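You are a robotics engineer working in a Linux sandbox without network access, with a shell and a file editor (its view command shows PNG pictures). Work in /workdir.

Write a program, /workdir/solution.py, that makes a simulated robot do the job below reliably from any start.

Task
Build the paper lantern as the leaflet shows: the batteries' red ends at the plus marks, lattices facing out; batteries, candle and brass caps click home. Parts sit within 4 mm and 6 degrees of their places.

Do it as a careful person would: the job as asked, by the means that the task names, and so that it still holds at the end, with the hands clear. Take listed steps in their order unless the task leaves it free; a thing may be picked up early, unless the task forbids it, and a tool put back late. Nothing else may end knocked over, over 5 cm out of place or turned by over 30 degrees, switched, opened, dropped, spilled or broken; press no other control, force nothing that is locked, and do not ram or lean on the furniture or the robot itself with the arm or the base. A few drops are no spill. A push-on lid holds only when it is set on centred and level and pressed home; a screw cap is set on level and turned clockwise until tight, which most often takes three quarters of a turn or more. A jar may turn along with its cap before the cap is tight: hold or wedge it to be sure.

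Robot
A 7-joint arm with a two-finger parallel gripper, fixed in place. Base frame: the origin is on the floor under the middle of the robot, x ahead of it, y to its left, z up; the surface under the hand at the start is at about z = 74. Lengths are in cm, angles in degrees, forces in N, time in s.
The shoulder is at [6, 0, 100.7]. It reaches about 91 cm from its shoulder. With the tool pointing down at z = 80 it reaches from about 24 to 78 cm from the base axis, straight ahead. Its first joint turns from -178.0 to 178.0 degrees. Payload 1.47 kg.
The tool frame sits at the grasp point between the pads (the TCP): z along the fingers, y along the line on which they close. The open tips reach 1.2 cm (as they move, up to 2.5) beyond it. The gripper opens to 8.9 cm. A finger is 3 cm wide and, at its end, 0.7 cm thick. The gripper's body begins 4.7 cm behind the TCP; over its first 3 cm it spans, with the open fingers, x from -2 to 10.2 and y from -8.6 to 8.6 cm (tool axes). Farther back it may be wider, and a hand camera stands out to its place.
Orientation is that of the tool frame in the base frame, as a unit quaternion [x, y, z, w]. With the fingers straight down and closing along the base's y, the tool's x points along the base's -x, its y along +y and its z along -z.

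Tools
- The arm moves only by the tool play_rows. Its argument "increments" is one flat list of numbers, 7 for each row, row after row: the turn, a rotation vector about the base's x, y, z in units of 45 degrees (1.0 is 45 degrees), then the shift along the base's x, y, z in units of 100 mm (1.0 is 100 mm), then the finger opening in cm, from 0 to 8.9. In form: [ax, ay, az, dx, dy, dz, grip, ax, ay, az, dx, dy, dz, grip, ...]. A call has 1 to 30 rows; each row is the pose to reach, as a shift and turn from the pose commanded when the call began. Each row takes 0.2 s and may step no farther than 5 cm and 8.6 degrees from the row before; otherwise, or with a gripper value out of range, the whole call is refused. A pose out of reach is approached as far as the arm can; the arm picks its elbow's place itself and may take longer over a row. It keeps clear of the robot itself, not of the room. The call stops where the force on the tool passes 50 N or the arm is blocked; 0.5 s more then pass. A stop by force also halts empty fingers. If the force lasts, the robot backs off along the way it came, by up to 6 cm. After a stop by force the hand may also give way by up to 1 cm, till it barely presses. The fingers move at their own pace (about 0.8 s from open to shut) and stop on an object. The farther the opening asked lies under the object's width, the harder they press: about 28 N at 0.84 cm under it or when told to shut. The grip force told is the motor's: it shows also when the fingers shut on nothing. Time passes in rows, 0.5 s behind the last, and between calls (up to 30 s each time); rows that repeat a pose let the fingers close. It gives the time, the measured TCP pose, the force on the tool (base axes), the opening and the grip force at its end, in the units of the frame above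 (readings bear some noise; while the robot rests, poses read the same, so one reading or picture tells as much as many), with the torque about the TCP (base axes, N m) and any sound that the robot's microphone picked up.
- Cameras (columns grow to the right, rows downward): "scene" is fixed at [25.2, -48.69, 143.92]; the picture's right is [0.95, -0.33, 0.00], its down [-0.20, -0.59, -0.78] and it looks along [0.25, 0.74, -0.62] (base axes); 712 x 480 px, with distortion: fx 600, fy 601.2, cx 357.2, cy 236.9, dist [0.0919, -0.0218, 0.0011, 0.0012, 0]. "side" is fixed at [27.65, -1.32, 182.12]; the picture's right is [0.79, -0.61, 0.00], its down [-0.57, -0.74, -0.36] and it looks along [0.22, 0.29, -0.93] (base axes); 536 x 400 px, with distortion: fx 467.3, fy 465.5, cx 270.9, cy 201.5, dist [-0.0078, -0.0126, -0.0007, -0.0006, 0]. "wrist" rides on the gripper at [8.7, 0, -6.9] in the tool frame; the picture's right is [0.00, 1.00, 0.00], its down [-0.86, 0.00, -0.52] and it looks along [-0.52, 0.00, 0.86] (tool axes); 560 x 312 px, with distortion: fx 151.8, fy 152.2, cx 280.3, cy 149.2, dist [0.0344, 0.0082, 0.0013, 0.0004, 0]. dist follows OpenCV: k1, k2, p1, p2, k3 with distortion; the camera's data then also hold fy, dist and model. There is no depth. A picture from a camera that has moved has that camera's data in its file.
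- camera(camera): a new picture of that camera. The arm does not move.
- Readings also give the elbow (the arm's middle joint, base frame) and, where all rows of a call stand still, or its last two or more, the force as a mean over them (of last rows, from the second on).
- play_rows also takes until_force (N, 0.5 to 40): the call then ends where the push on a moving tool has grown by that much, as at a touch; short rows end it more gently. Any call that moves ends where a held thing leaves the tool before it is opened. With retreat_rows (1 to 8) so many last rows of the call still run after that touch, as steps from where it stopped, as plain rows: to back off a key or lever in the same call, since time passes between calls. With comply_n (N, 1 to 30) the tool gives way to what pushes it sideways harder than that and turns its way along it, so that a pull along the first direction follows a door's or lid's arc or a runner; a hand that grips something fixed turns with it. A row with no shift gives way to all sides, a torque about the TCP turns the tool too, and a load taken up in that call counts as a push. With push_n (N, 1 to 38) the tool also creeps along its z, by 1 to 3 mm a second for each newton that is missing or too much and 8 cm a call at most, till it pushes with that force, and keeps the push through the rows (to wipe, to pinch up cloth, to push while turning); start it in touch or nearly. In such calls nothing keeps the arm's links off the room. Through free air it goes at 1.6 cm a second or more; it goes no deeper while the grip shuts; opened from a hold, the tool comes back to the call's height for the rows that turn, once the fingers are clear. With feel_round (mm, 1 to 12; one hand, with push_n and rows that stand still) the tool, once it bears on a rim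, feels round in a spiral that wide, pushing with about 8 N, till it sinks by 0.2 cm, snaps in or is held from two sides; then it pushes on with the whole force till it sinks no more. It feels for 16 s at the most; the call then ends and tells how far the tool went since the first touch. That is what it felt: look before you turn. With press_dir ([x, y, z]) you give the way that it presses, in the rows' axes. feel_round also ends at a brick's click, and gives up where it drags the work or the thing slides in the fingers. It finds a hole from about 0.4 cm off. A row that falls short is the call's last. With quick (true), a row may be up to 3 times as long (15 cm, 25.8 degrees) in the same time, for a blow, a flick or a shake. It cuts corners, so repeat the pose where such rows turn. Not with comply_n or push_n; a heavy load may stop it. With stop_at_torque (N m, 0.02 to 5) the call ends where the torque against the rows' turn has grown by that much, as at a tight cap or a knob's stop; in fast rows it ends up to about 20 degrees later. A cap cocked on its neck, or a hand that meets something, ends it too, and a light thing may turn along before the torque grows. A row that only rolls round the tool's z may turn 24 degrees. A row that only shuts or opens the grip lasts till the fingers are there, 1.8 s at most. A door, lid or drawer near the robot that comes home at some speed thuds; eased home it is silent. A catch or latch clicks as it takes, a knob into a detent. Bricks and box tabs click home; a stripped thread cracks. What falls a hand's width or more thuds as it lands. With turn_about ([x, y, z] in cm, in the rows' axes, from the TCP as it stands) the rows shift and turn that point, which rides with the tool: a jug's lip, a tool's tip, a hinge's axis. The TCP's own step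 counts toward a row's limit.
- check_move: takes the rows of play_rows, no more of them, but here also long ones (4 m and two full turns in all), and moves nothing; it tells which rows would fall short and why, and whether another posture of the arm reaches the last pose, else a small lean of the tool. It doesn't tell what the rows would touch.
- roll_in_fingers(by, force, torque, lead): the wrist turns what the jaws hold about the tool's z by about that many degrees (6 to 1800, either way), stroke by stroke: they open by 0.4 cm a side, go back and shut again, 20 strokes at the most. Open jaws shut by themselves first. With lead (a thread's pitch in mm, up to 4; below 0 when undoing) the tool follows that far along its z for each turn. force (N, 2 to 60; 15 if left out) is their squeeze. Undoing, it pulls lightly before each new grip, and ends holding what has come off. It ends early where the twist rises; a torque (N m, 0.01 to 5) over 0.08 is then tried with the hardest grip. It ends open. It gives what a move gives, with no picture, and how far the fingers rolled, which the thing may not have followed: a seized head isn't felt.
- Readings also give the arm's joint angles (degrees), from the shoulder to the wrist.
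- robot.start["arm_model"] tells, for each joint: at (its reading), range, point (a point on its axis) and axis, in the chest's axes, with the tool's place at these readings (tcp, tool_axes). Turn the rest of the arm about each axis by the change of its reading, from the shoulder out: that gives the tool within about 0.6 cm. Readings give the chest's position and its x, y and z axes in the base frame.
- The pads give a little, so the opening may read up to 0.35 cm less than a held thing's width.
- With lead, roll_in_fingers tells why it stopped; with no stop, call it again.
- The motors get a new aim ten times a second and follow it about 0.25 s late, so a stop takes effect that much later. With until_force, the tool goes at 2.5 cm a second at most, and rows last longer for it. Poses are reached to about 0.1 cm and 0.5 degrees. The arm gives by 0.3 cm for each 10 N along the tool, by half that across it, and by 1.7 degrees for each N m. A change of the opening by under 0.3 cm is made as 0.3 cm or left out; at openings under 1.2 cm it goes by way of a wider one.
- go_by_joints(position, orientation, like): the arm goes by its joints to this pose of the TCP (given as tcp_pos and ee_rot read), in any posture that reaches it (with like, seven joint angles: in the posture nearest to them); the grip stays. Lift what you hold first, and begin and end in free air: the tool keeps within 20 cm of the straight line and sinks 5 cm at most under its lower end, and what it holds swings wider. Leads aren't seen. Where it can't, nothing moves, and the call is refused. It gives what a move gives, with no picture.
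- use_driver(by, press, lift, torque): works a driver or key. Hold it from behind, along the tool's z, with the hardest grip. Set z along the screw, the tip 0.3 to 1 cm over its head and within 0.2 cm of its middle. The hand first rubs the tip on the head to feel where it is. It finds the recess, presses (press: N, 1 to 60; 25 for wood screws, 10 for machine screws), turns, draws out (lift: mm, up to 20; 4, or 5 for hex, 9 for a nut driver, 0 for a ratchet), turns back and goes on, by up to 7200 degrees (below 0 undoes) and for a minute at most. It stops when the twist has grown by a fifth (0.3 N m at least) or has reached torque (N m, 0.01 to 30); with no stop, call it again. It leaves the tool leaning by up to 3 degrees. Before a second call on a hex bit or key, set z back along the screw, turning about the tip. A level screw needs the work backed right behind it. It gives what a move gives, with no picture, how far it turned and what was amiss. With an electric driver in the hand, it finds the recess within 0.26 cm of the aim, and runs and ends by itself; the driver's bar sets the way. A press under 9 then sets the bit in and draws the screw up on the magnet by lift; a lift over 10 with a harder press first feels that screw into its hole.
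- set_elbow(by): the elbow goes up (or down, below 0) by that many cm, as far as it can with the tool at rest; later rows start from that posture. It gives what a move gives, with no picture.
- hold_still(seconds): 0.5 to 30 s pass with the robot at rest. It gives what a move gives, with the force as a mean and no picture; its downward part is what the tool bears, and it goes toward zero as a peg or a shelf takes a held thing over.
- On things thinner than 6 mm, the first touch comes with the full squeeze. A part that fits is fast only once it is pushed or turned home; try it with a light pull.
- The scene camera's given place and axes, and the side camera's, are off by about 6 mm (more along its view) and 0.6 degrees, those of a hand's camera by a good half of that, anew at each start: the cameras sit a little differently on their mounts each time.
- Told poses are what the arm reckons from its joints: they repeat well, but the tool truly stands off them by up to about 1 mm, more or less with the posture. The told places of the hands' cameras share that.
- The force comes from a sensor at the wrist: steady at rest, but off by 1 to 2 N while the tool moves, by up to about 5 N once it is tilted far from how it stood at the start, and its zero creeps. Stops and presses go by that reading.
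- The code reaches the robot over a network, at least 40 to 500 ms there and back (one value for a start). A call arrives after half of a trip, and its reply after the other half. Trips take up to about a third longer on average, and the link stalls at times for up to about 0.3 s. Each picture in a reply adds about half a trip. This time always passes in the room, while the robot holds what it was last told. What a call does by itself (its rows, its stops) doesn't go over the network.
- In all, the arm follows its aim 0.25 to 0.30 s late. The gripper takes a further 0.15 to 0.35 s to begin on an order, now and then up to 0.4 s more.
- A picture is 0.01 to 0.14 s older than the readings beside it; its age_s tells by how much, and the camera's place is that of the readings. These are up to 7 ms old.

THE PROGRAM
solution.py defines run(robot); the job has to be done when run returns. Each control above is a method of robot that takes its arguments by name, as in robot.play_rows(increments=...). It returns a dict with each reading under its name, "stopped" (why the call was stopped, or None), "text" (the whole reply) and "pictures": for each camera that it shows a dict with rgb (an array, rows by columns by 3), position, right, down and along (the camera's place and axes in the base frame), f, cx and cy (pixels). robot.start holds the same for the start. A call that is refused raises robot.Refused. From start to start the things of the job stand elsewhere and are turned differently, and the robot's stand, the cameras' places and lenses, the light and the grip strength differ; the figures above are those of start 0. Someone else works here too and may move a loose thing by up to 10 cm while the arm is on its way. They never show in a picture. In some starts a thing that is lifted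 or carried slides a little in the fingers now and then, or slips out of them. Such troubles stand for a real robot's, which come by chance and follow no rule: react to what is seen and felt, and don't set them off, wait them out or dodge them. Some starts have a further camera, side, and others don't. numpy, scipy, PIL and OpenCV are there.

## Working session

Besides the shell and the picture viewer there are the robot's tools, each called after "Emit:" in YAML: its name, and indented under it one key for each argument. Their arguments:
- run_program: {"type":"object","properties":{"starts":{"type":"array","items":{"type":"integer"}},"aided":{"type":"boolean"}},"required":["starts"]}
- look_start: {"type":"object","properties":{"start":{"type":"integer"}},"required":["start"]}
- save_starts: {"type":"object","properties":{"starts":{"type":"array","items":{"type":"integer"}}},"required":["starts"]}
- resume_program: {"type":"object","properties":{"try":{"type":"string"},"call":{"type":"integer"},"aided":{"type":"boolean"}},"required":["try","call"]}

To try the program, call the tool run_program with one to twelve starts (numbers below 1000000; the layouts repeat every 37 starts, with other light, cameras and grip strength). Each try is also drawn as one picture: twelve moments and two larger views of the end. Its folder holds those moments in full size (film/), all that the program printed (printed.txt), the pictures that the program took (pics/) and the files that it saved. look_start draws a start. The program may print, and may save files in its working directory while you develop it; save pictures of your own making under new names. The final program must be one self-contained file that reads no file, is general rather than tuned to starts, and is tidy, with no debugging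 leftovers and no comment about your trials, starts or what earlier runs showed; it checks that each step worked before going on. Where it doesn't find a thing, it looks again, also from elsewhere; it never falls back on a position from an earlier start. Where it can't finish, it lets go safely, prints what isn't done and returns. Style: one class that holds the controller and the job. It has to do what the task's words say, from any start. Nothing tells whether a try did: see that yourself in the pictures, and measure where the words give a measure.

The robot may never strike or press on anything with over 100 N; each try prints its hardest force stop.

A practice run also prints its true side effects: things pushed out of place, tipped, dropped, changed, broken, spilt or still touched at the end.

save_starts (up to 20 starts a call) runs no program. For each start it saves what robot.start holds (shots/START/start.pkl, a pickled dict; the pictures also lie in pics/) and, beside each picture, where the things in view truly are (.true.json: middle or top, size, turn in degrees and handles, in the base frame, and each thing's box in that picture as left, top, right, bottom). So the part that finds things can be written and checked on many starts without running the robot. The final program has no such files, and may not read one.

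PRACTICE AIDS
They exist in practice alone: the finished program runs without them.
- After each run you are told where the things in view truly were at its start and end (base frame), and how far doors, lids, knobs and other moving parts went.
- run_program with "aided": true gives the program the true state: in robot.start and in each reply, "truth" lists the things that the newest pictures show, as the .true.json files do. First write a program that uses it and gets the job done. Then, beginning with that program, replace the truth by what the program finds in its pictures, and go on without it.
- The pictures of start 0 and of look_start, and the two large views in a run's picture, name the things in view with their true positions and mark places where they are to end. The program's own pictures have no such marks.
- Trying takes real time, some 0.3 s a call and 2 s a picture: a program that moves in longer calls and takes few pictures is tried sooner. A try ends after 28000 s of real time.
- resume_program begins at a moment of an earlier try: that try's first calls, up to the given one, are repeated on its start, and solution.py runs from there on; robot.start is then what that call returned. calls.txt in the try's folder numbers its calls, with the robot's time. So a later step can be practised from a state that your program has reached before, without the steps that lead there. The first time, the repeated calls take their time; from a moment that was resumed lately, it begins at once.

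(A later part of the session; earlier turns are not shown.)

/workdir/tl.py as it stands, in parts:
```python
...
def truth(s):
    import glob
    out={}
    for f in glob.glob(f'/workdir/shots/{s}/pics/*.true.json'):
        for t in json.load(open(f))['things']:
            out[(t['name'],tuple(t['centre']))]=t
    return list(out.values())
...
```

View /workdir/v/o0.png

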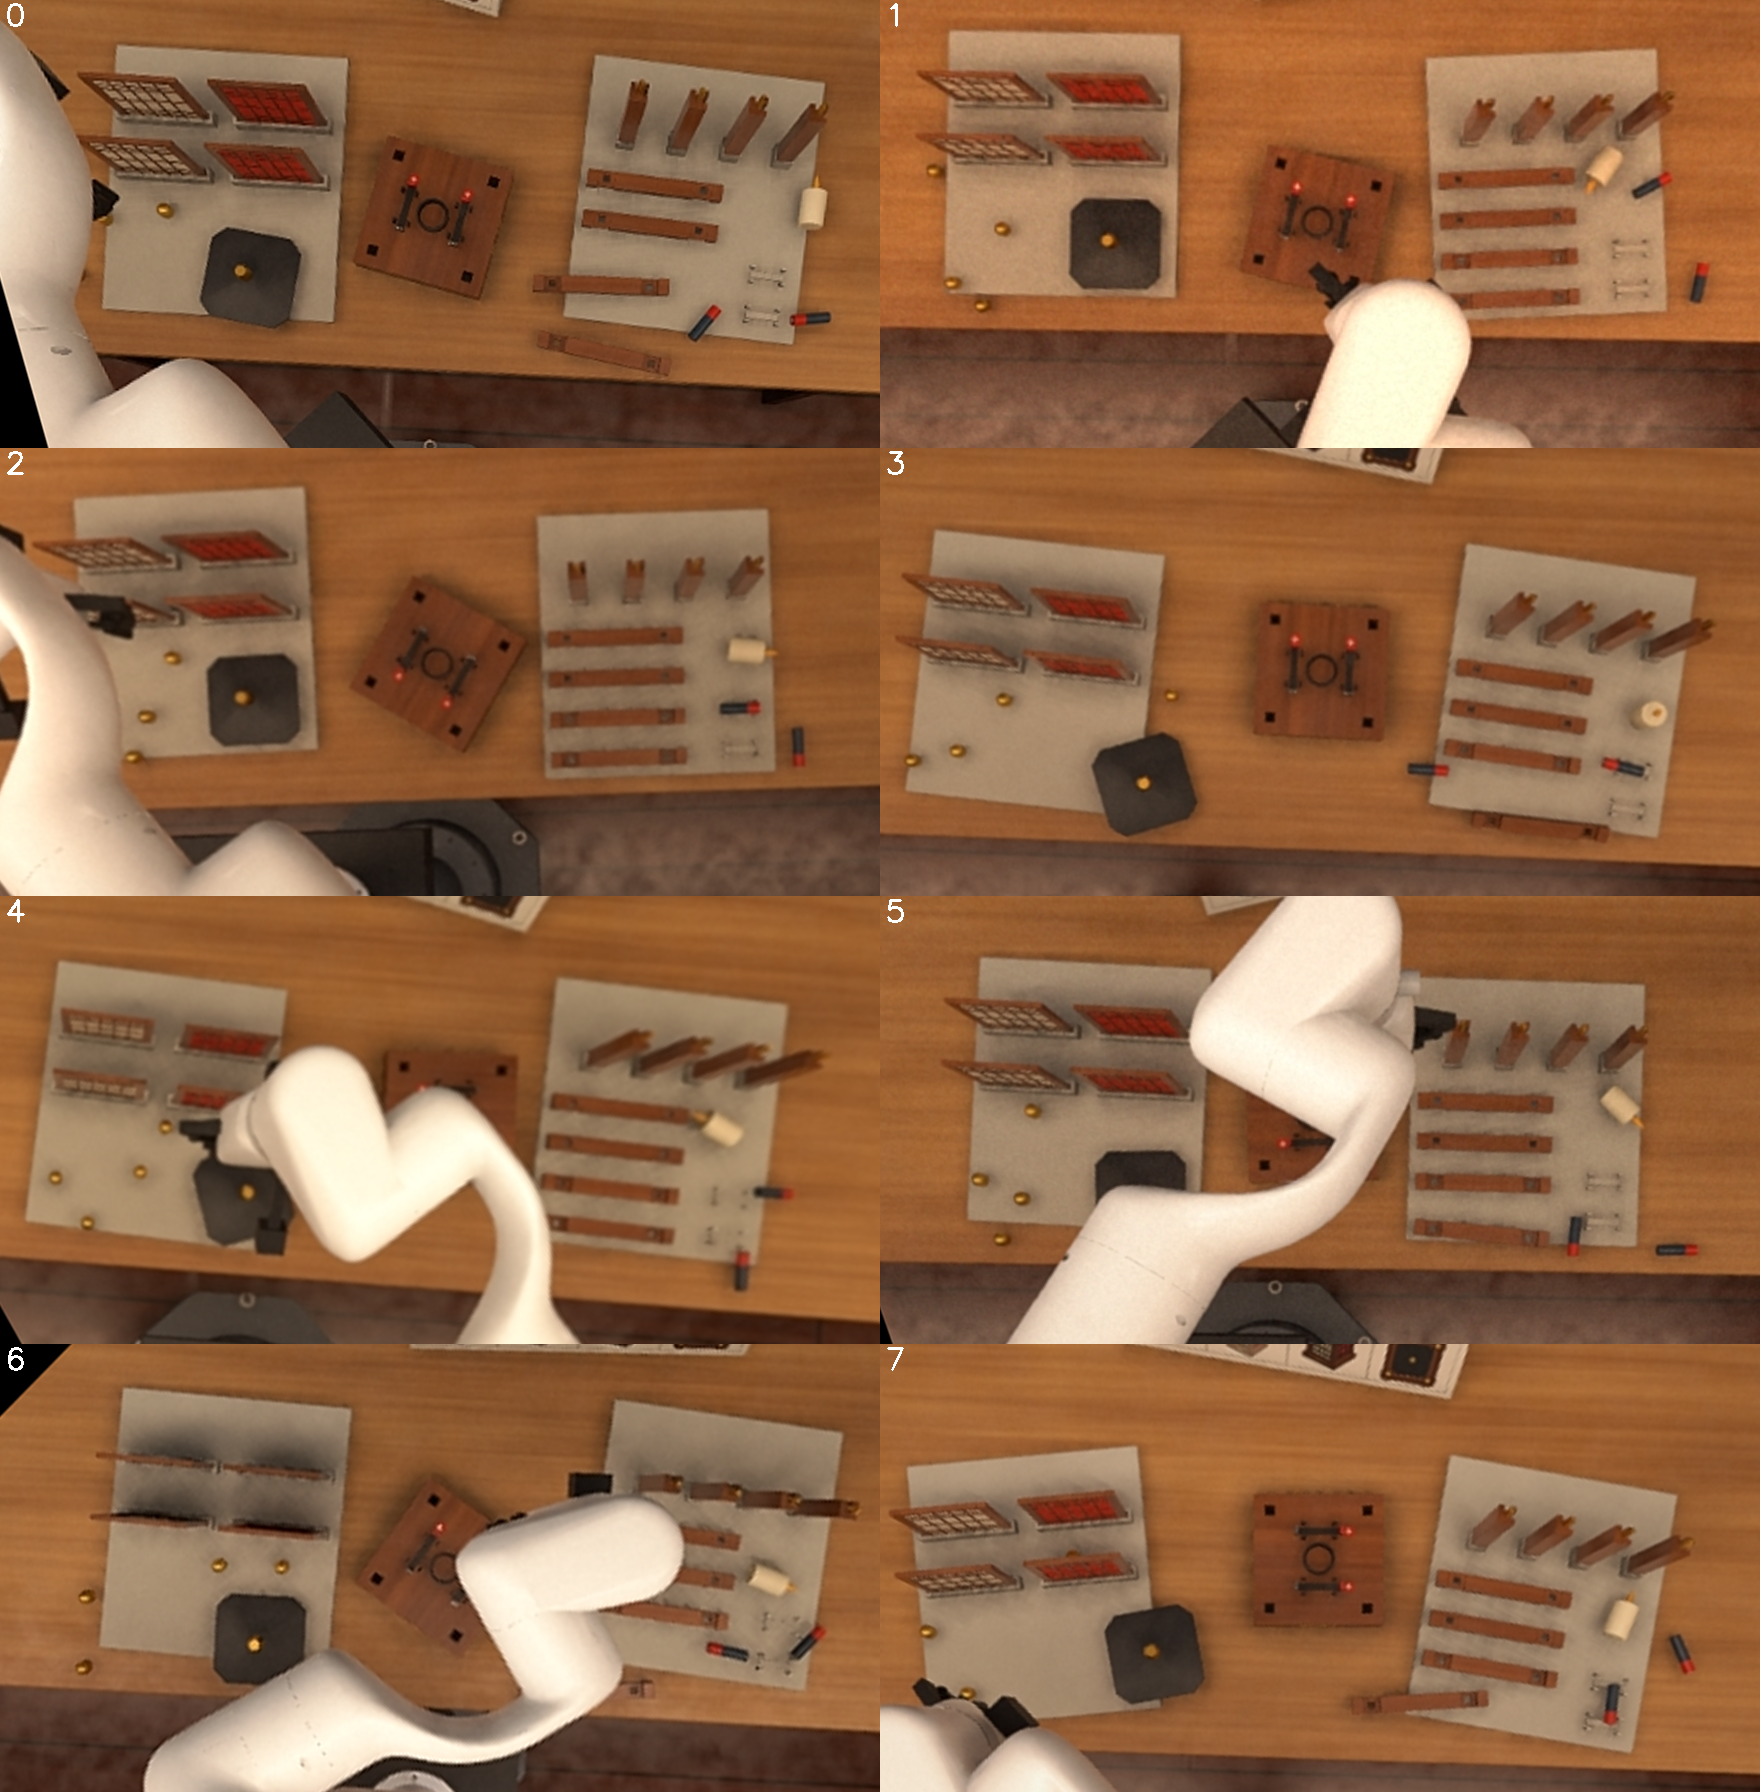

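View /workdir/v/o1.png

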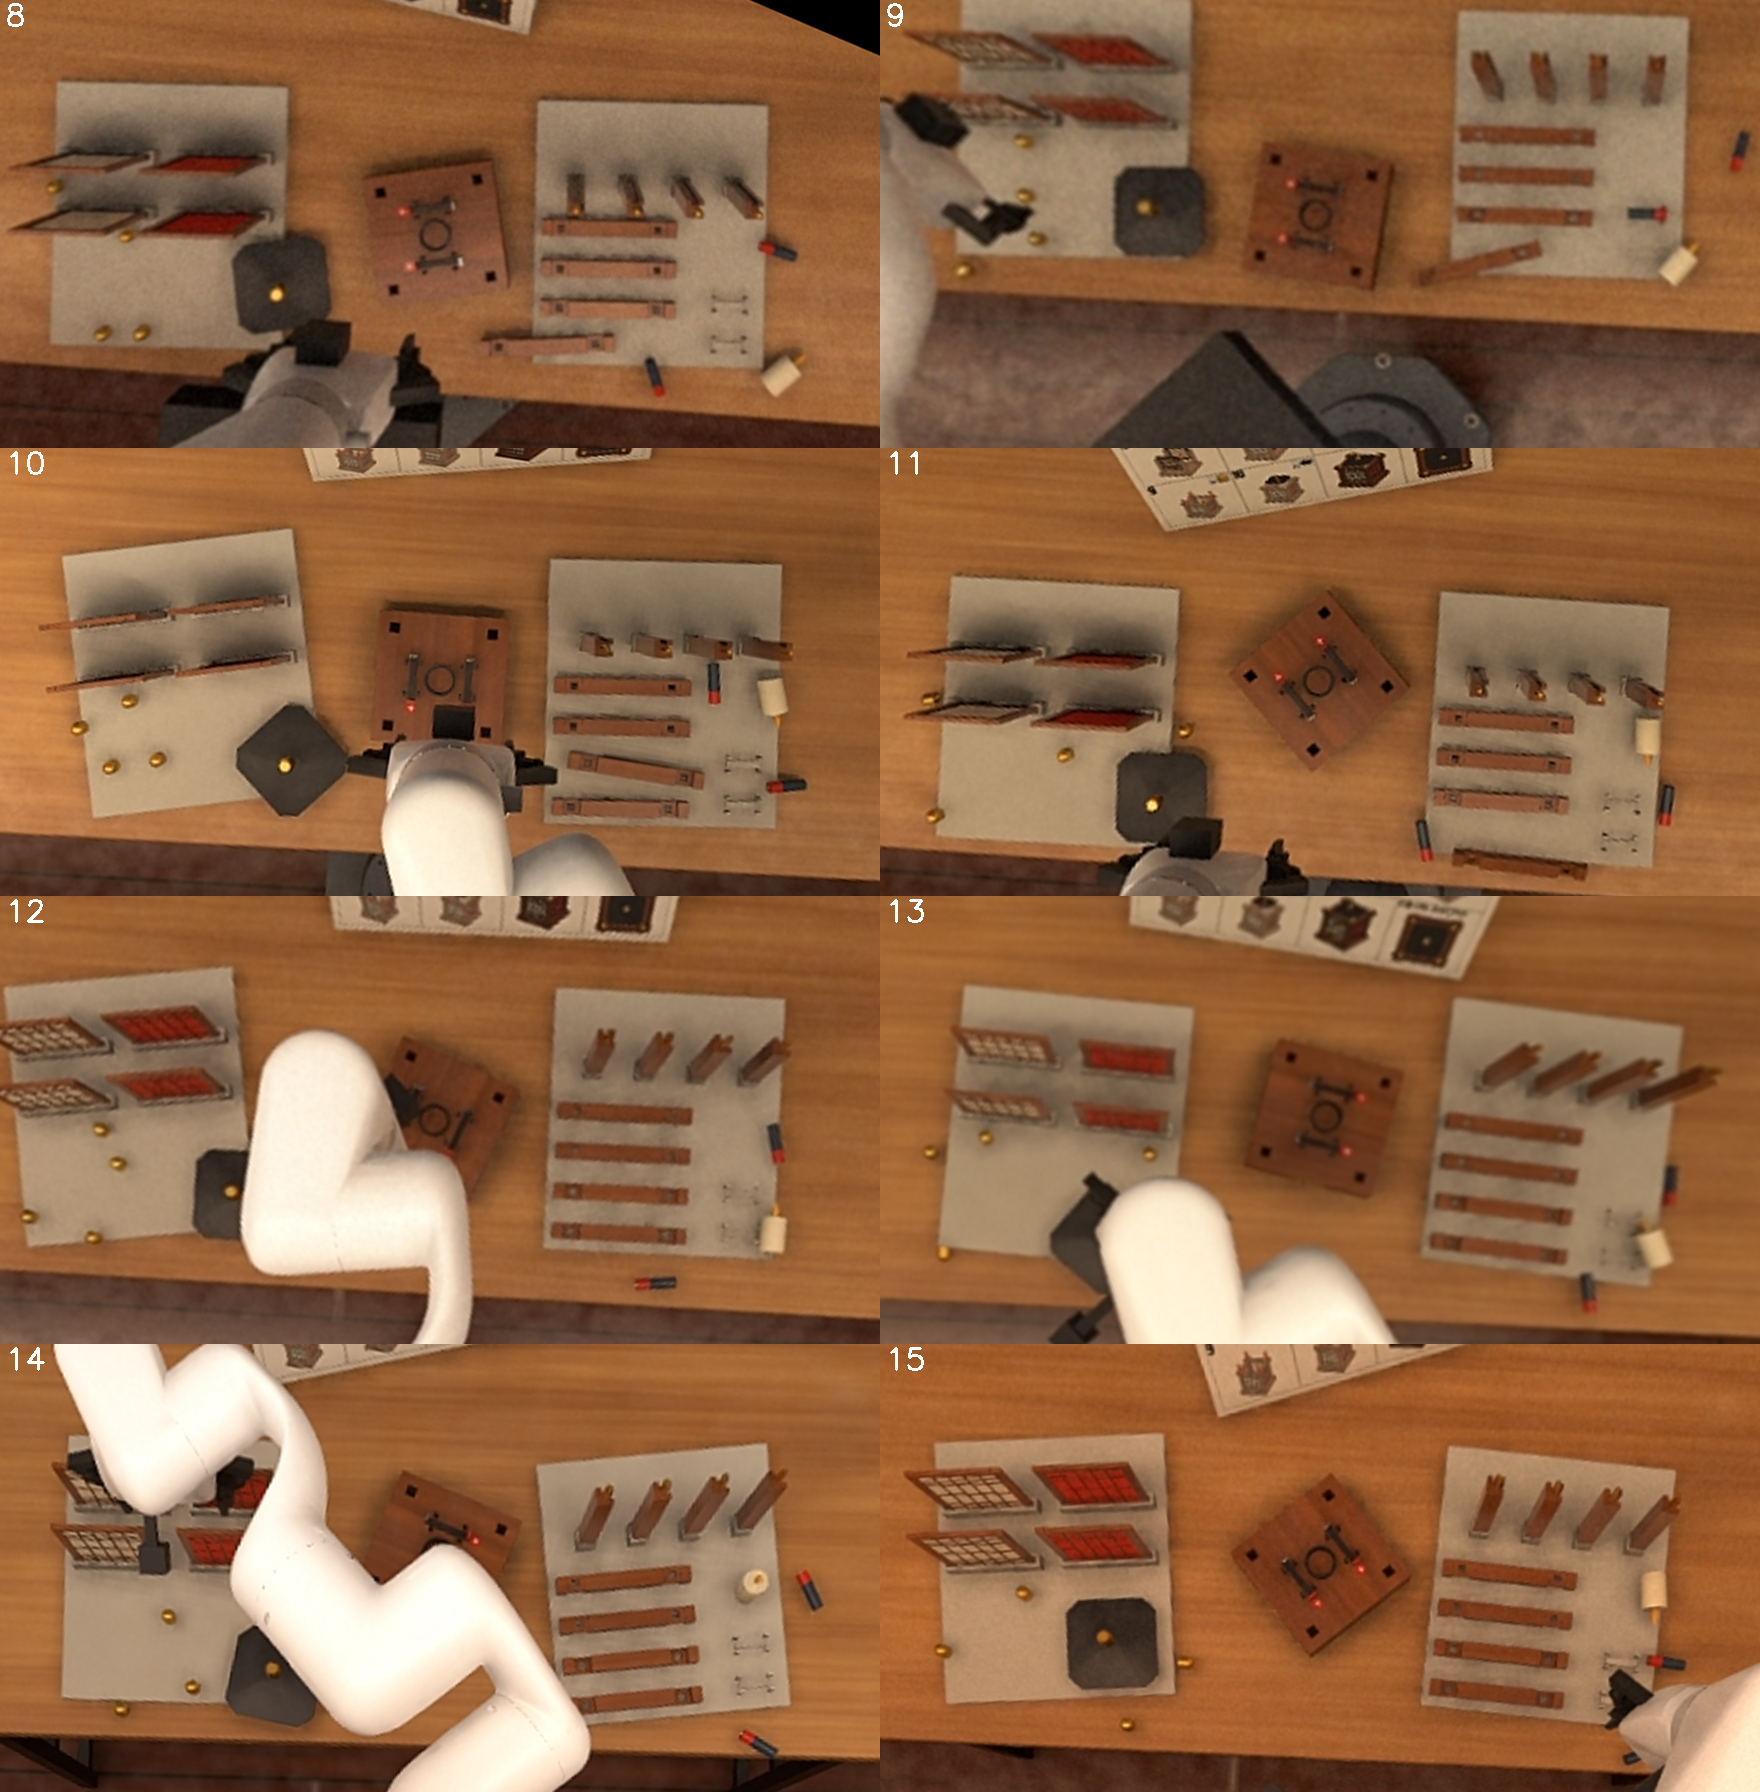

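View /workdir/v/o2.png

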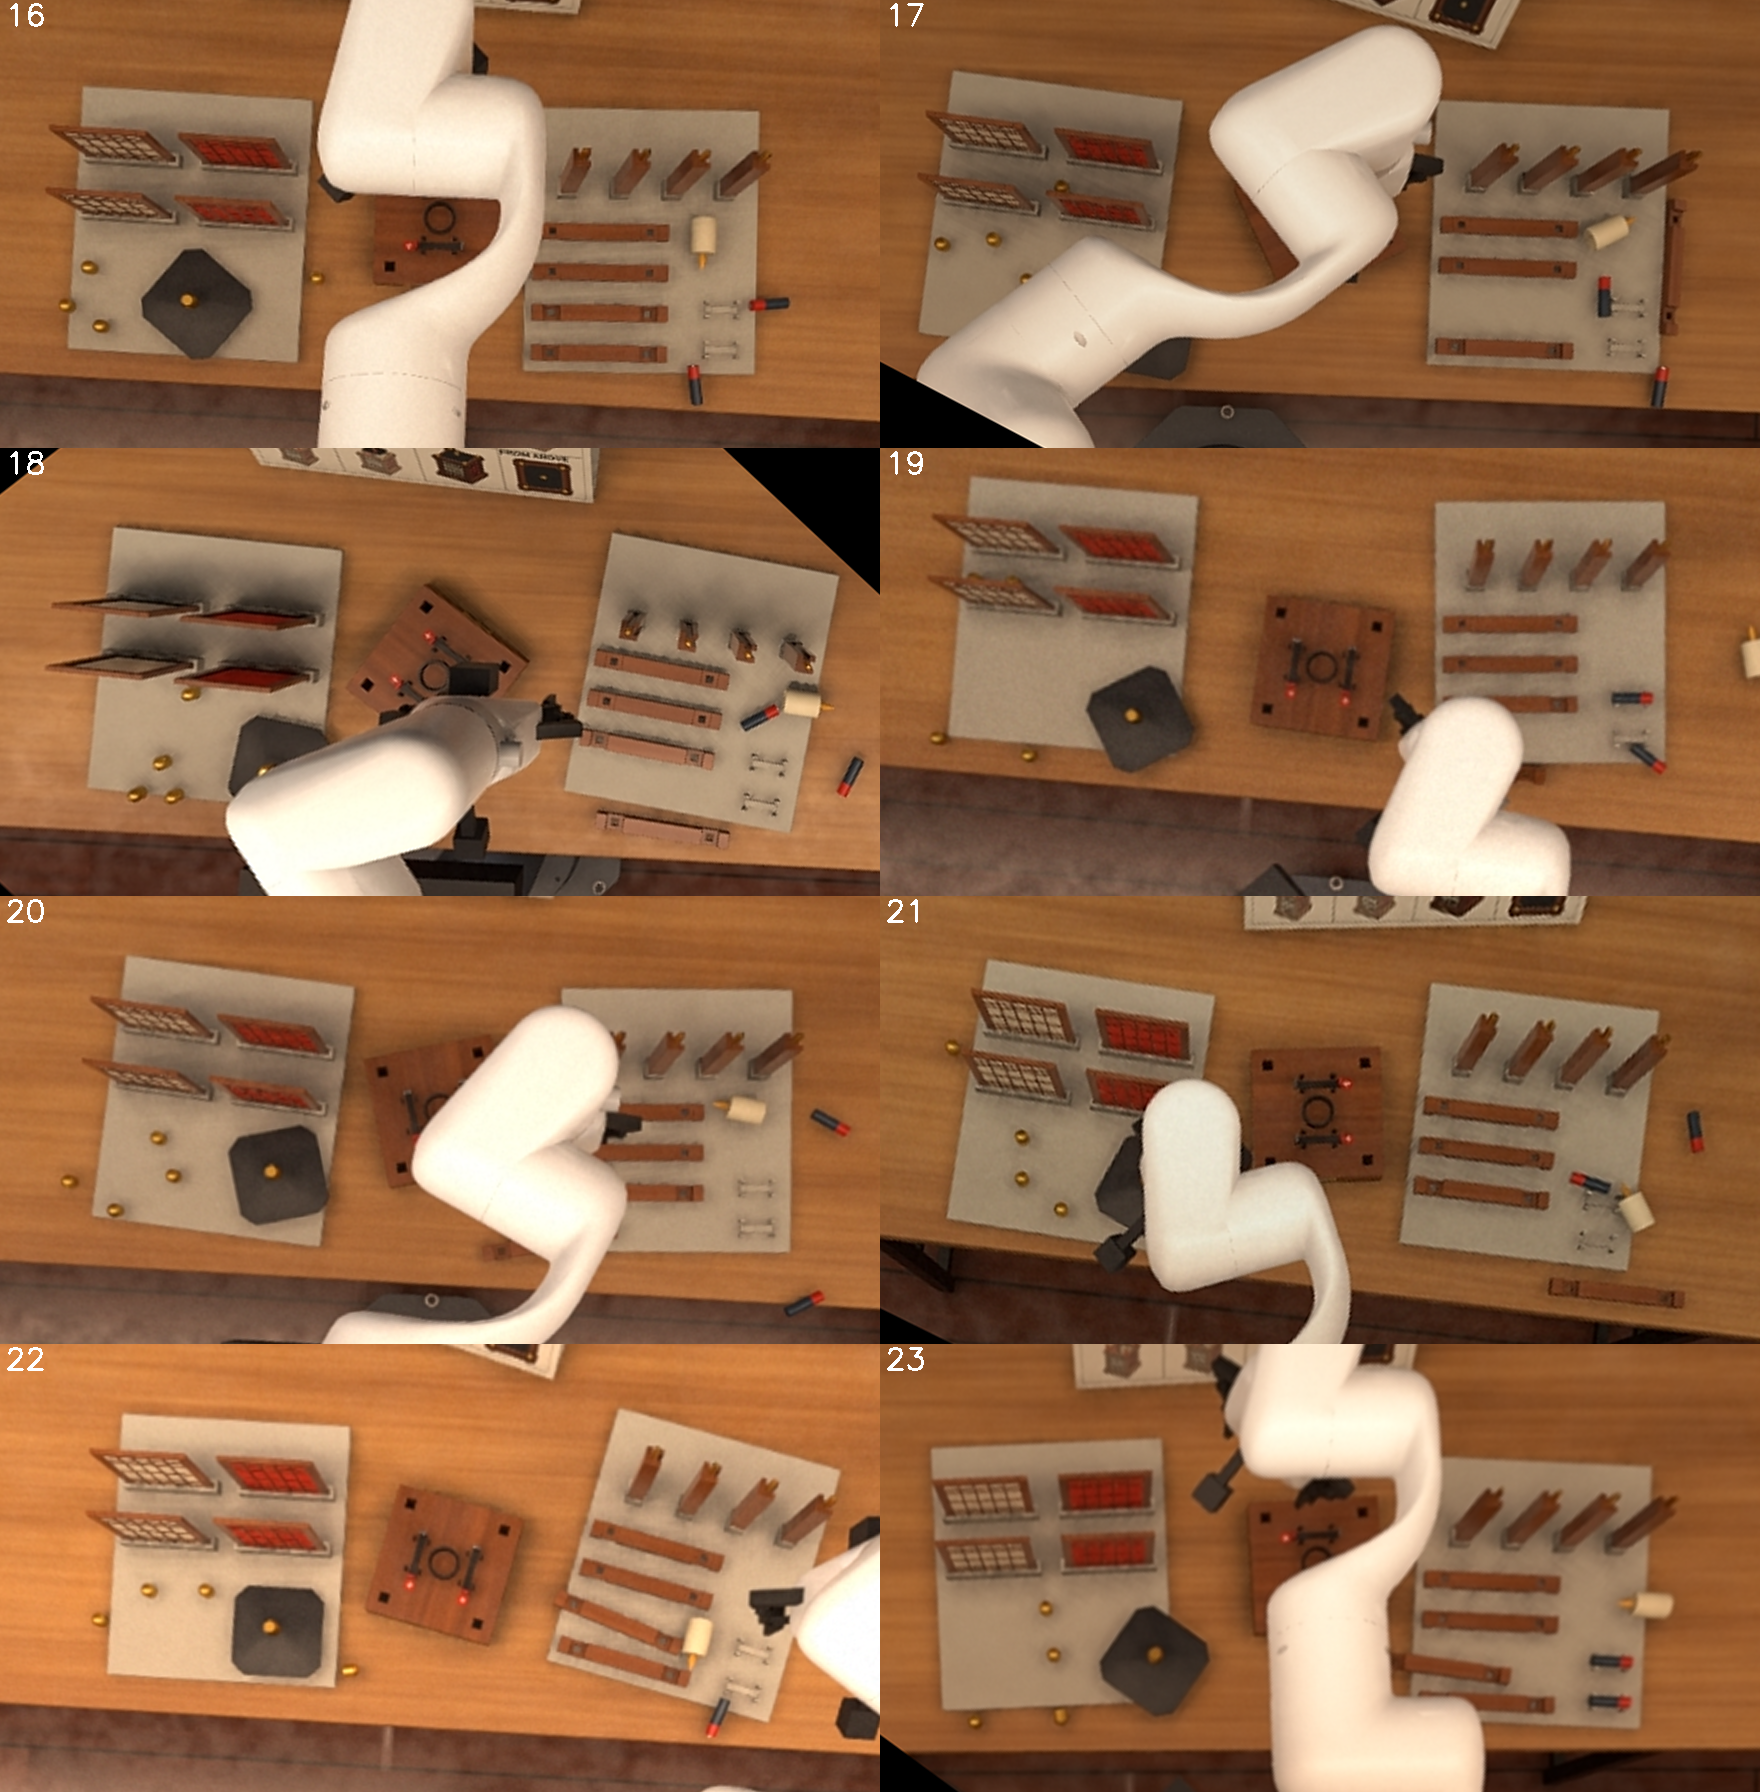

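View /workdir/v/o3.png

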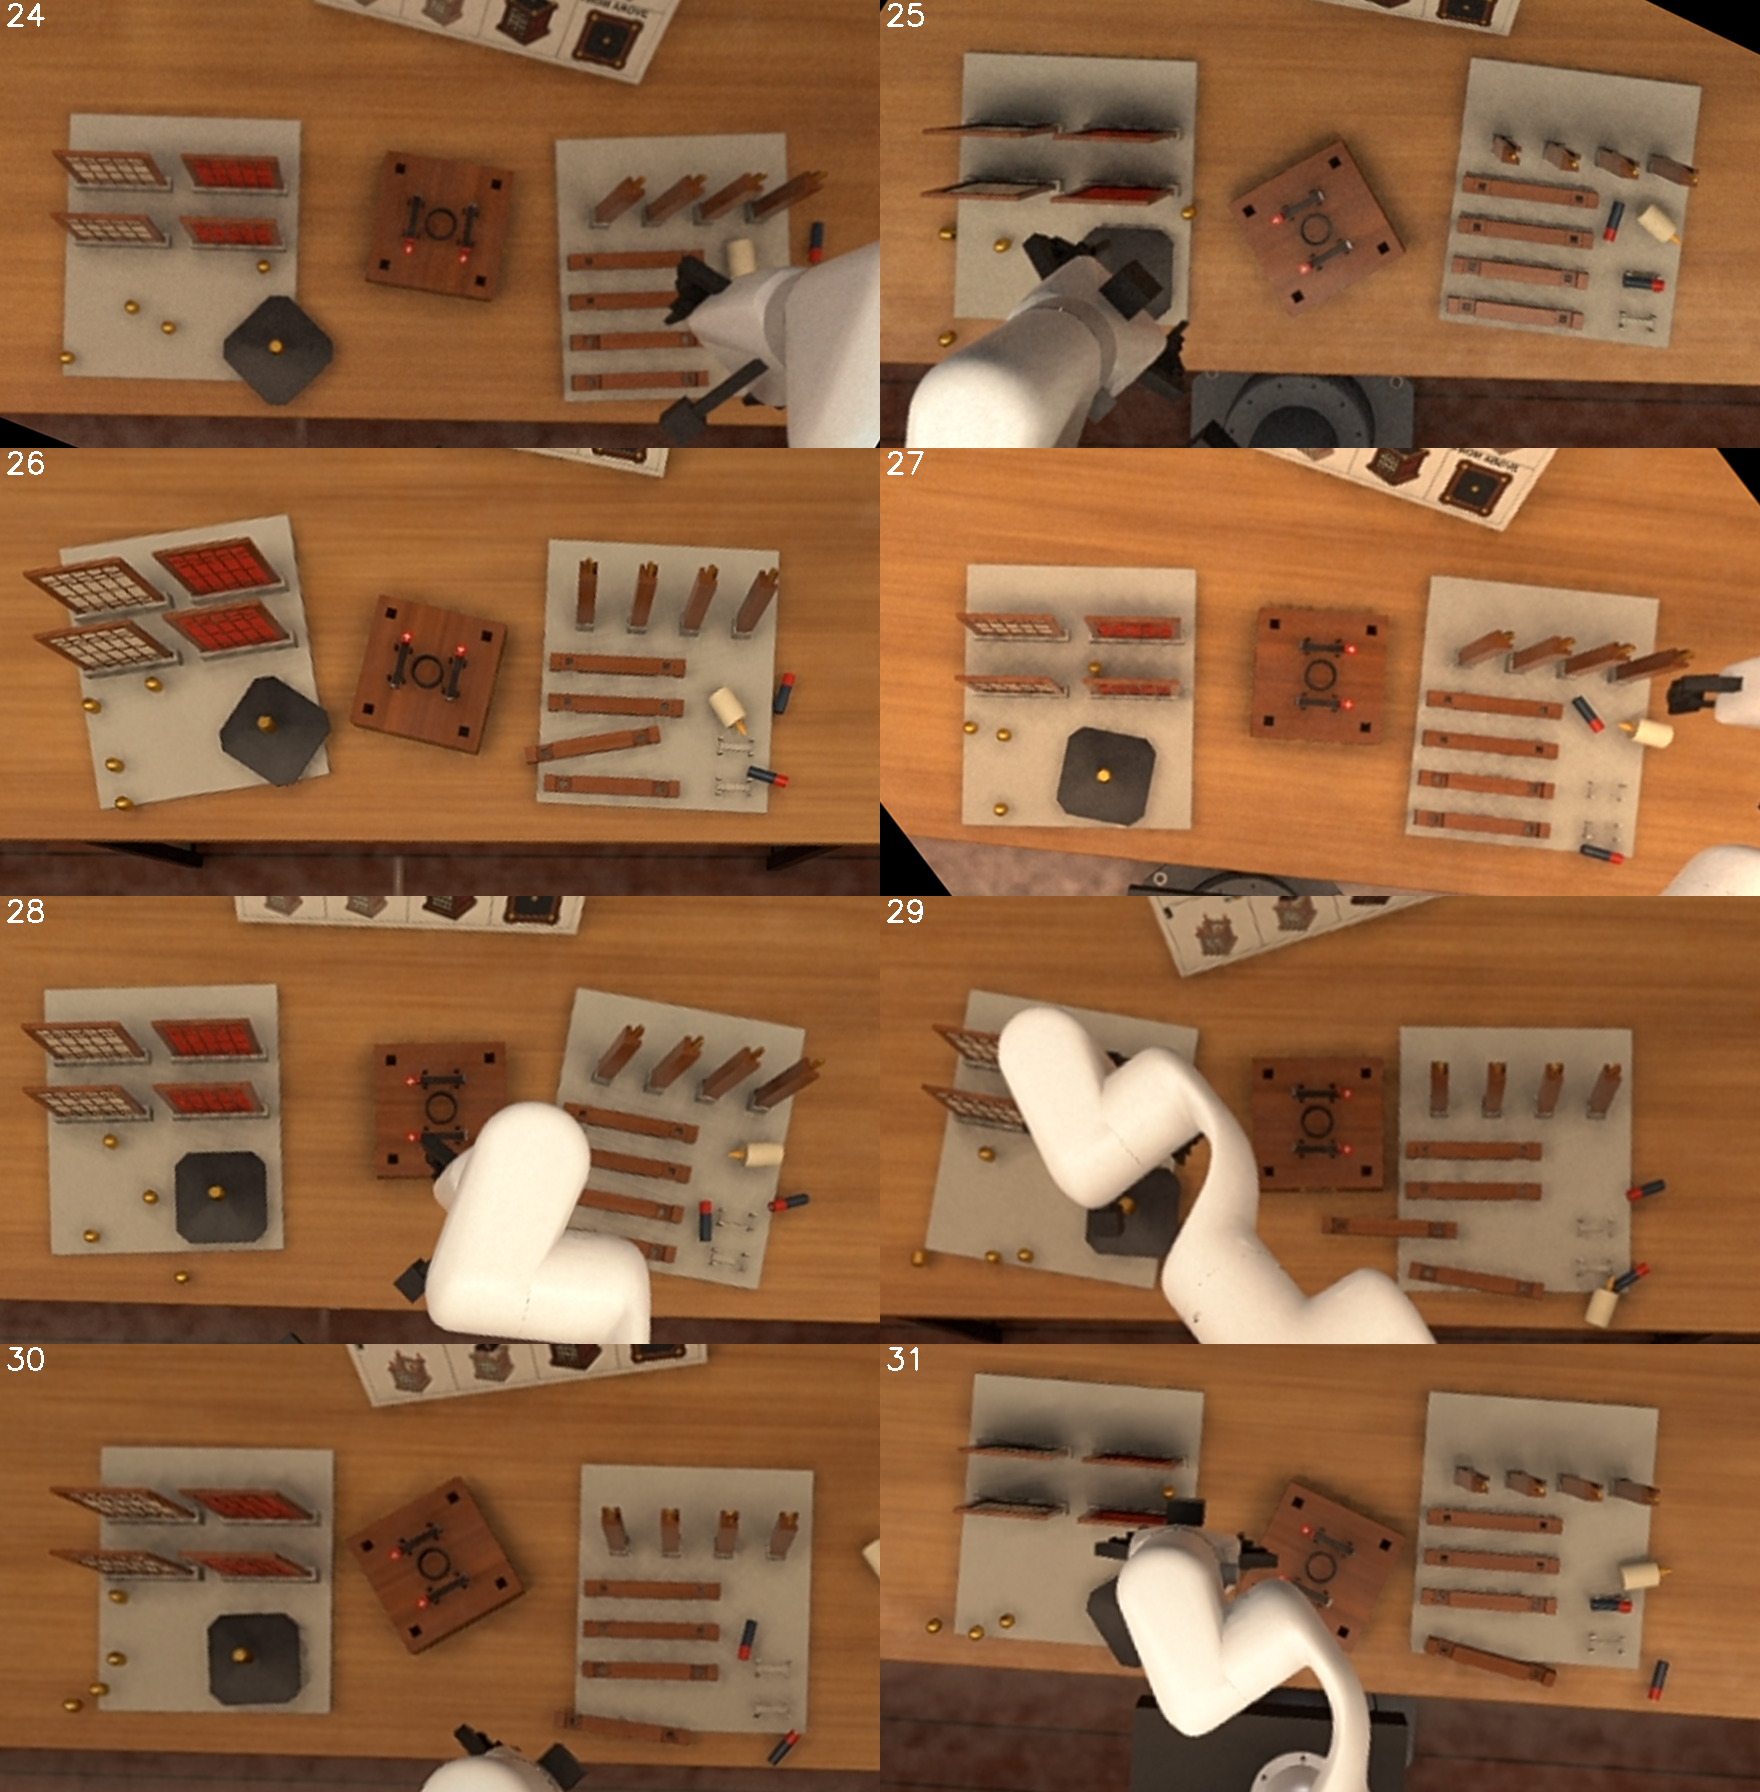

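```bash
cd /workdir; python3 -c "
from tl import *
for s in range(36):
    T=truth(s)
    print(s,' | '.join(f\"{t['name'].split()[-1][:4]} z{t['foot_top_z']} t{t['tilt']}\" for t in T if ('rail' in t['name'] and (t['tilt'] not in (0,180) or t['foot_top_z'][0]!=74.8)) or ('batt' in t['name']) or ('roof' in t['name'] and (t['tilt']!=0 or t['foot_top_z'][0]!=74.8))), [t['tilt'] for t in T if 'rail' in t['name']])
"
```

```text
0 rail z[74.0, 75.2] t0 | batt z[74.0, 76.4] t12 | batt z[74.8, 76.2] t0 [0, 0, 180, 180]
1 batt z[74.8, 76.2] t0 | batt z[73.8, 75.6] t69 [0, 0, 180, 180]
2 batt z[74.0, 75.4] t0 | batt z[75.2, 76.6] t0 [0, 0, 180, 180]
3 rail z[74.0, 76.2] t27 | roof z[73.9, 80.1] t7 | batt z[75.2, 76.6] t3 | batt z[74.0, 76.7] t16 [27, 0, 180, 180]
4 batt z[73.9, 76.6] t15 | batt z[74.0, 76.7] t16 [0, 0, 180, 180]
5 batt z[74.0, 75.4] t0 | batt z[74.8, 76.2] t0 [0, 0, 180, 180]
6 rail z[74.0, 75.2] t0 | batt z[74.8, 76.2] t0 | batt z[74.8, 76.2] t0 [0, 0, 180, 180]
7 batt z[75.2, 76.6] t0 | batt z[73.9, 75.5] t10 [0, 0, 180, 180]
8 roof z[73.8, 80.3] t9 | batt z[73.9, 76.5] t13 | batt z[73.9, 76.5] t14 [0, 0, 180, 180]
9 batt z[73.8, 75.6] t156 | batt z[75.2, 76.6] t0 [0, 0, 180, 180]
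10 batt z[74.8, 76.2] t0 | batt z[74.0, 76.6] t15 [0, 0, 180, 180]
11 rail z[74.0, 76.4] t27 | batt z[74.8, 76.2] t0 | batt z[74.0, 75.4] t0 [27, 0, 180, 180]
12 batt z[74.0, 75.4] t0 | batt z[74.8, 76.2] t0 [0, 0, 180, 180]
13 batt z[73.9, 76.4] t12 | batt z[74.0, 75.4] t0 [0, 0, 180, 180]
14 batt z[73.8, 75.7] t57 | batt z[73.9, 75.5] t169 [0, 0, 180, 180]
15 batt z[73.7, 75.7] t139 | batt z[74.0, 76.5] t14 [0, 0, 180, 180]
16 batt z[74.0, 76.4] t13 | batt z[74.0, 76.4] t13 [0, 0, 180, 180]
17 rail z[74.0, 76.1] t23 | batt z[74.8, 76.2] t0 | batt z[74.0, 76.3] t12 [0, 23, 180, 180]
18 rail z[74.0, 75.2] t0 | batt z[73.7, 75.7] t129 | batt z[74.8, 76.2] t0 [0, 0, 180, 180]
19 rail z[74.0, 76.2] t42 | batt z[74.8, 76.2] t0 | batt z[75.2, 76.6] t0 [42, 0, 180, 180]
20 rail z[74.0, 76.6] t5 | batt z[73.7, 75.7] t134 | batt z[73.8, 75.6] t26 [5, 0, 180, 180]
21 rail z[74.0, 75.2] t0 | batt z[73.9, 75.5] t165 | batt z[74.8, 76.2] t0 [0, 0, 180, 180]
22 batt z[74.0, 76.5] t13 | batt z[73.8, 75.6] t112 [0, 0, 180, 180]
23 batt z[75.2, 76.6] t0 | batt z[75.2, 76.6] t0 [0, 0, 180, 180]
24 batt z[74.0, 75.4] t88 | batt z[74.0, 75.4] t85 [0, 0, 180, 180]
25 batt z[74.8, 76.2] t0 | batt z[75.2, 76.6] t0 [0, 0, 180, 180]
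26 batt z[74.0, 75.4] t0 | batt z[74.8, 76.2] t0 [0, 0, 180, 180]
27 batt z[74.8, 76.2] t0 | batt z[74.8, 76.2] t0 [0, 0, 180, 180]
28 batt z[74.8, 76.2] t0 | batt z[73.9, 76.5] t16 [0, 0, 180, 180]
29 rail z[74.0, 76.6] t5 | batt z[73.9, 76.4] t12 | batt z[74.8, 76.2] t0 [0, 5, 180, 180]
30 batt z[73.9, 76.3] t14 | batt z[74.8, 76.2] t0 [0, 0, 180, 180]
31 rail z[74.0, 76.7] t17 | batt z[73.9, 75.5] t170 | batt z[75.2, 76.6] t0 [17, 0, 180, 180]
32 batt z[74.0, 76.4] t13 | batt z[74.0, 75.4] t0 [0, 0, 180, 180]
33 batt z[74.6, 76.8] t9 | batt z[73.7, 75.7] t132 [0, 0, 180, 180]
34 batt z[73.9, 76.8] t17 | batt z[74.8, 76.2] t0 [0, 0, 180, 180]
35 batt z[74.0, 76.4] t12 | batt z[74.0, 75.4] t0 [0, 0, 180, 180]
```

```bash
cd /workdir; mkdir -p dev; cat > dev/base.py <<'E'
import numpy as np, pickle, time, os
from scipy.spatial.transform import Rotation as Rot
def rz(a): return Rot.from_euler('z',a,degrees=True).as_matrix()
def rot(axis,a):
    axis=np.asarray(axis,float); return Rot.from_rotvec(axis/np.linalg.norm(axis)*np.radians(a)).as_matrix()
def tool(head,pitch=0,roll=0):
    "tool x points along heading; pitch>0 swings tool z toward the heading"
    R=rz(head)@np.diag([1.,-1,-1])
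    return R@rot([0,1,0],pitch)@rot([1,0,0],roll)
CAM=np.array([8.7,0,-6.9])
class Arm:
    def __init__(s,robot):
        s.r=robot; s.log=[]; s.take(robot.start); s.sync(); s.g=min(8.9,s.last['grip_width'])
    def take(s,d):
        s.last=d; s.p=np.array(d['tcp_pos']); s.R=Rot.from_quat(d['ee_rot']).as_matrix(); return d
    def sync(s): s.cp=s.p.copy(); s.cR=s.R.copy()
    def rows(s,poses,**kw):
        inc=[]
        for p,R,g in poses:
            inc+=list(Rot.from_matrix(R@s.cR.T).as_rotvec()/np.radians(45))+list((p-s.cp)/10)+[g]
        d=s.take(s.r.play_rows(increments=[float(x) for x in inc],**kw))
        s.cp,s.cR,s.g=poses[-1]
        if d['stopped'] or kw: s.sync()
        if d['stopped']: print('STOP',d['stopped'])
        return d
    def line(s,p,R=None,g=None,step=4.,turn=8.,hold=1,**kw):
        p=np.array(p,float); R=s.cR if R is None else R; g=s.g if g is None else g
        rv=Rot.from_matrix(R@s.cR.T).as_rotvec()
        n=max(1,int(np.ceil(max(np.linalg.norm(p-s.cp)/step,np.degrees(np.linalg.norm(rv))/turn))))
        P=[(s.cp+(p-s.cp)*k/n,Rot.from_rotvec(rv*k/n).as_matrix()@s.cR,g) for k in range(1,n+1)]
        P+=[P[-1]]*hold
        for i in range(0,len(P),18):
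            d=s.rows(P[i:i+18],**kw)
            if d['stopped']: break
        return d
    def head(s,p,R):
        az=np.degrees(np.arctan2(p[1],p[0]-6)); y=R[:,1]; h=np.degrees(np.arctan2(y[1],y[0]))+90
        return az,(h-az+180)%360-180
    def go(s,p,R,g=None):
        p=np.array(p,float)
        a0,h0=s.head(s.cp,s.cR); a1,h1=s.head(p,R)
        j7=s.last['joint angles'][6]
        if abs(h0)>120 and h0*j7>0: h0-=360*np.sign(h0)
        t=a1+h1-a0-h0
        if abs(t)>140:
            p0,R0=s.cp.copy(),s.cR.copy()
            for k in (1,2): s.line(p0+(p-p0)*k/3,rz(t*k/3)@R0,g,hold=0)
        d=s.line(p,R,g)
        e=np.linalg.norm(s.p-p); a=np.degrees(Rot.from_matrix(R@s.R.T).magnitude())
        if e>.3 or a>1: print('off',e,a,d['text']); s.sync()
        return d
    def shot(s,name,cam='wrist'):
        d=s.r.camera(camera=cam); pic=dict(d['pictures'][cam]); pic.update(p=s.p,R=s.R,g=s.last['grip_width'],name=name,q=s.last['joint angles'],truth=d.get('truth'))
        s.log.append(pic); return pic
    def look(s,name,target,head,dist,pitch=0,g=None):
        R=tool(head,pitch); along=R@np.array([-.52,0,.856])
        s.go(np.array(target)-along*dist-R@CAM,R,g); return s.shot(name)
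    def dump(s): pickle.dump(s.log,open('log.pkl','wb'))
E
cat > dev/e1.py <<'E'
def run(robot):
    a=Arm(robot); print(os.getcwd(),os.listdir('.'),os.path.exists('/workdir/dev'),[k for k in robot.start])
    T=robot.start['truth']; print(T)
    t=time.time()
    d=a.line(a.p+[0,0,2]); print(d['text'],list(d.get('pictures',{})),time.time()-t)
    pl=np.array([39.7,28.8,77])
    t=time.time()
    for h in (-58,32,122):
        a.look('plinth',pl,h,17,0)
    print(time.time()-t)
    a.look('plinth top',pl,32,17,31)
    a.look('plinth top',pl,32,13,31)
    print(a.last['text'])
    a.line(a.p+[0,0,15])
    a.look('rail',[49.5,9,76],41,20,31)
    a.look('rail',[49.5,9,76],41,15,0)
    a.line(a.p+[0,0,22])
    a.look('post',[63.9,20.4,89],41,16,0)
    a.look('post',[63.9,20.4,89],41,14,31)
    a.look('post',[63.9,20.4,89],-49,15,0)
    a.look('post',[63.9,20.4,89],131,15,0)
    a.line(a.p+[0,0,5])
    a.look('candle',[72,-3,76],41,20,0)
    a.line(a.p+[0,0,15])
    a.go([30,40,104],tool(45))
    a.look('panel',[28.8,45,84],45,18,0)
    a.look('panel',[28.8,45,84],135,18,0)
    a.look('panel',[28.8,45,84],-110,18,-10)
    a.line(a.p+[0,0,8])
    a.look('roof',[18,38.7,77],-110,17,0)
    a.look('cap',[12,50,75],-110,15,0)
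    a.line(a.p+[0,0,15])
    a.dump()
E
cat dev/base.py dev/e1.py > solution.py
```

```text
(no output)
```

Emit:
run_program:
  starts: [0]
  aided: true

```text
start 0: the program ran to its end; ended at 85 s after 50 calls; force stops 0; side effects: none; picture: runs/004_start0/film.png
truly, at the start (base frame, cm): lantern plinth middle [39.7, 28.8, 76.0], turned 32.0 degrees; grooved post middle [63.9, 20.4, 83.0], turned -49.0 degrees; grooved post middle [68.2, 15.5, 83.0], turned -49.0 degrees; grooved post middle [72.5, 10.6, 83.0], turned -49.0 degrees; grooved post middle [76.7, 5.7, 83.0], turned -49.0 degrees; cream lattice panel middle [18.7, 55.3, 80.7], turned -45.0 degrees; red lattice panel middle [28.8, 45.0, 80.7], turned -45.0 degrees; cream lattice panel middle [23.7, 60.2, 80.7], turned -45.0 degrees; red lattice panel middle [33.8, 50.0, 80.7], turned -45.0 degrees; top rail middle [44.3, 2.5, 74.6], turned -55.0 degrees; top rail middle [49.5, 9.0, 75.4], turned 136.0 degrees; top rail middle [58.9, 10.4, 75.4], turned -49.0 degrees; top rail middle [62.7, 13.6, 75.4], turned -49.0 degrees; lantern roof middle [18.0, 38.7, 77.1], turned 127.0 degrees; lantern battery middle [66.1, -11.5, 75.2], turned 144.0 degrees; lantern battery middle [55.9, -3.1, 75.5], turned 8.0 degrees
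truly, at the end (base frame, cm): lantern plinth middle [39.7, 28.8, 76.0], turned 32.0 degrees; grooved post middle [63.9, 20.4, 83.0], turned -49.0 degrees; grooved post middle [68.2, 15.5, 83.0], turned -49.0 degrees; grooved post middle [72.5, 10.6, 83.0], turned -49.0 degrees; grooved post middle [76.7, 5.7, 83.0], turned -49.0 degrees; cream lattice panel middle [18.7, 55.3, 80.7], turned -45.0 degrees; red lattice panel middle [28.8, 45.0, 80.7], turned -45.0 degrees; cream lattice panel middle [23.7, 60.2, 80.7], turned -45.0 degrees; red lattice panel middle [33.8, 50.0, 80.7], turned -45.0 degrees; top rail middle [44.3, 2.5, 74.6], turned -55.0 degrees; top rail middle [49.5, 9.0, 75.4], turned 136.0 degrees; top rail middle [58.9, 10.4, 75.4], turned -49.0 degrees; top rail middle [62.7, 13.6, 75.4], turned -49.0 degrees; lantern roof middle [18.0, 38.7, 77.1], turned 127.0 degrees; lantern battery middle [66.1, -11.5, 75.2], turned 144.0 degrees; lantern battery middle [55.9, -3.1, 75.5], turned 8.0 degrees
 'grooved post', 'centre': [76.7, 5.7, 83.0], 'size': [2.0, 2.0, 16.3], 'yaw': -49.0, 'tilt': 0, 'foot_top_z': [74.9, 91.2]}, {'name': 'cream lattice panel', 'centre': [18.7, 55.3, 80.7], 'size': [10.9, 0.6, 11.8], 'yaw': -45.0, 'tilt': 0, 'foot_top_z': [74.8, 86.6]}, {'name': 'red lattice panel', 'centre': [28.8, 45.0, 80.7], 'size': [10.9, 0.6, 11.8], 'yaw': -45.0, 'tilt': 0, 'foot_top_z': [74.8, 86.6]}, {'name': 'cream lattice panel', 'centre': [23.7, 60.2, 80.7], 'size': [10.9, 0.6, 11.8], 'yaw': -45.0, 'tilt': 0, 'foot_top_z': [74.8, 86.6]}, {'name': 'red lattice panel', 'centre': [33.8, 50.0, 80.7], 'size': [10.9, 0.6, 11.8], 'yaw': -45.0, 'tilt': 0, 'foot_top_z': [74.8, 86.6]}, {'name': 'top rail', 'centre': [44.3, 2.5, 74.6], 'size': [16.8, 2.0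, 1.2], 'yaw': -55.0, 'tilt': 0, 'foot_top_z': [74.0, 75.2]}, {'name': 'top rail', 'centre': [49.5, 9.0, 75.4], 'size': [16.8, 2.0, 1.2], 'yaw': 136.0, 'tilt': 0, 'foot_top_z': [74.8, 76.0]}, {'name': 'top rail', 'centre': [58.9, 10.4, 75.4], 'size': [16.8, 2.0, 1.2], 'yaw': -49.0, 'tilt': 180, 'foot_top_z': [74.8, 76.0]}, {'name': 'top rail', 'centre': [62.7, 13.6, 75.4], 'size': [16.8, 2.0, 1.2], 'yaw': -49.0, 'tilt': 180, 'foot_top_z': [74.8, 76.0]}, {'name': 'lantern roof', 'centre': [18.0, 38.7, 77.1], 'size': [11.2, 11.2, 4.6], 'yaw': 127.0, 'tilt': 0, 'foot_top_z': [74.8, 79.4]}, {'name': 'lantern battery', 'centre': [66.1, -11.5, 75.2], 'size': [5.0, 1.4, 1.4], 'yaw': 144.0, 'tilt': 12, 'foot_top_z': [74.0, 76.4]}, {'name': 'lantern battery', 'centre': [55.9, -3.1, 75.5], 'size': [5.0, 1.4, 1.4], 'yaw': 8.0, 'tilt': 0, 'foot_top_z': [74.8, 76.2]}]
time: 1.0
tcp_pos: [15.55, 45.09, 109.28]
ee_rot: [0.0, 1.0, 0.0, 0.0]
ft_force: [-0.1, 0.3, 0.3]
ft_torque: [-0.04, -0.02, 0.0]
grip_width: 8.88
finger_force: 0.1
joint angles: [77.3, -3.3, 0.7, 100.0, 0.1, 83.3, -102.0]
elbow: [6.69, 3.5, 130.29]
joints allow a turn about the tool's z of: [270.0, -70.0]
chest position: [-0.01, 0.0, 100.71]
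chest axes: [[1.0, 0.0, 0.0], [0.0, 1.0, 0.0], [0.0, 0.0, 1.0]] [] 0.7342026233673096
12.785874128341675
time: 20.6
tcp_pos: [36.4, 26.81, 79.63]
ee_rot: [0.926, 0.264, 0.258, -0.072]
ft_force: [0.0, 0.2, 0.0]
ft_torque: [-0.02, -0.01, -0.02]
grip_width: 8.88
finger_force: 0.0
joint angles: [-75.1, -10.6, 119.7, 164.7, -3.1, -20.2, 18.7]
elbow: [8.4, 8.8, 128.99]
joints allow a turn about the tool's z of: [180.0, -290.0]
chest position: [-0.01, 0.0, 100.71]
chest axes: [[1.0, 0.0, 0.0], [0.0, 1.0, 0.0], [0.0, 0.0, 1.0]]
```

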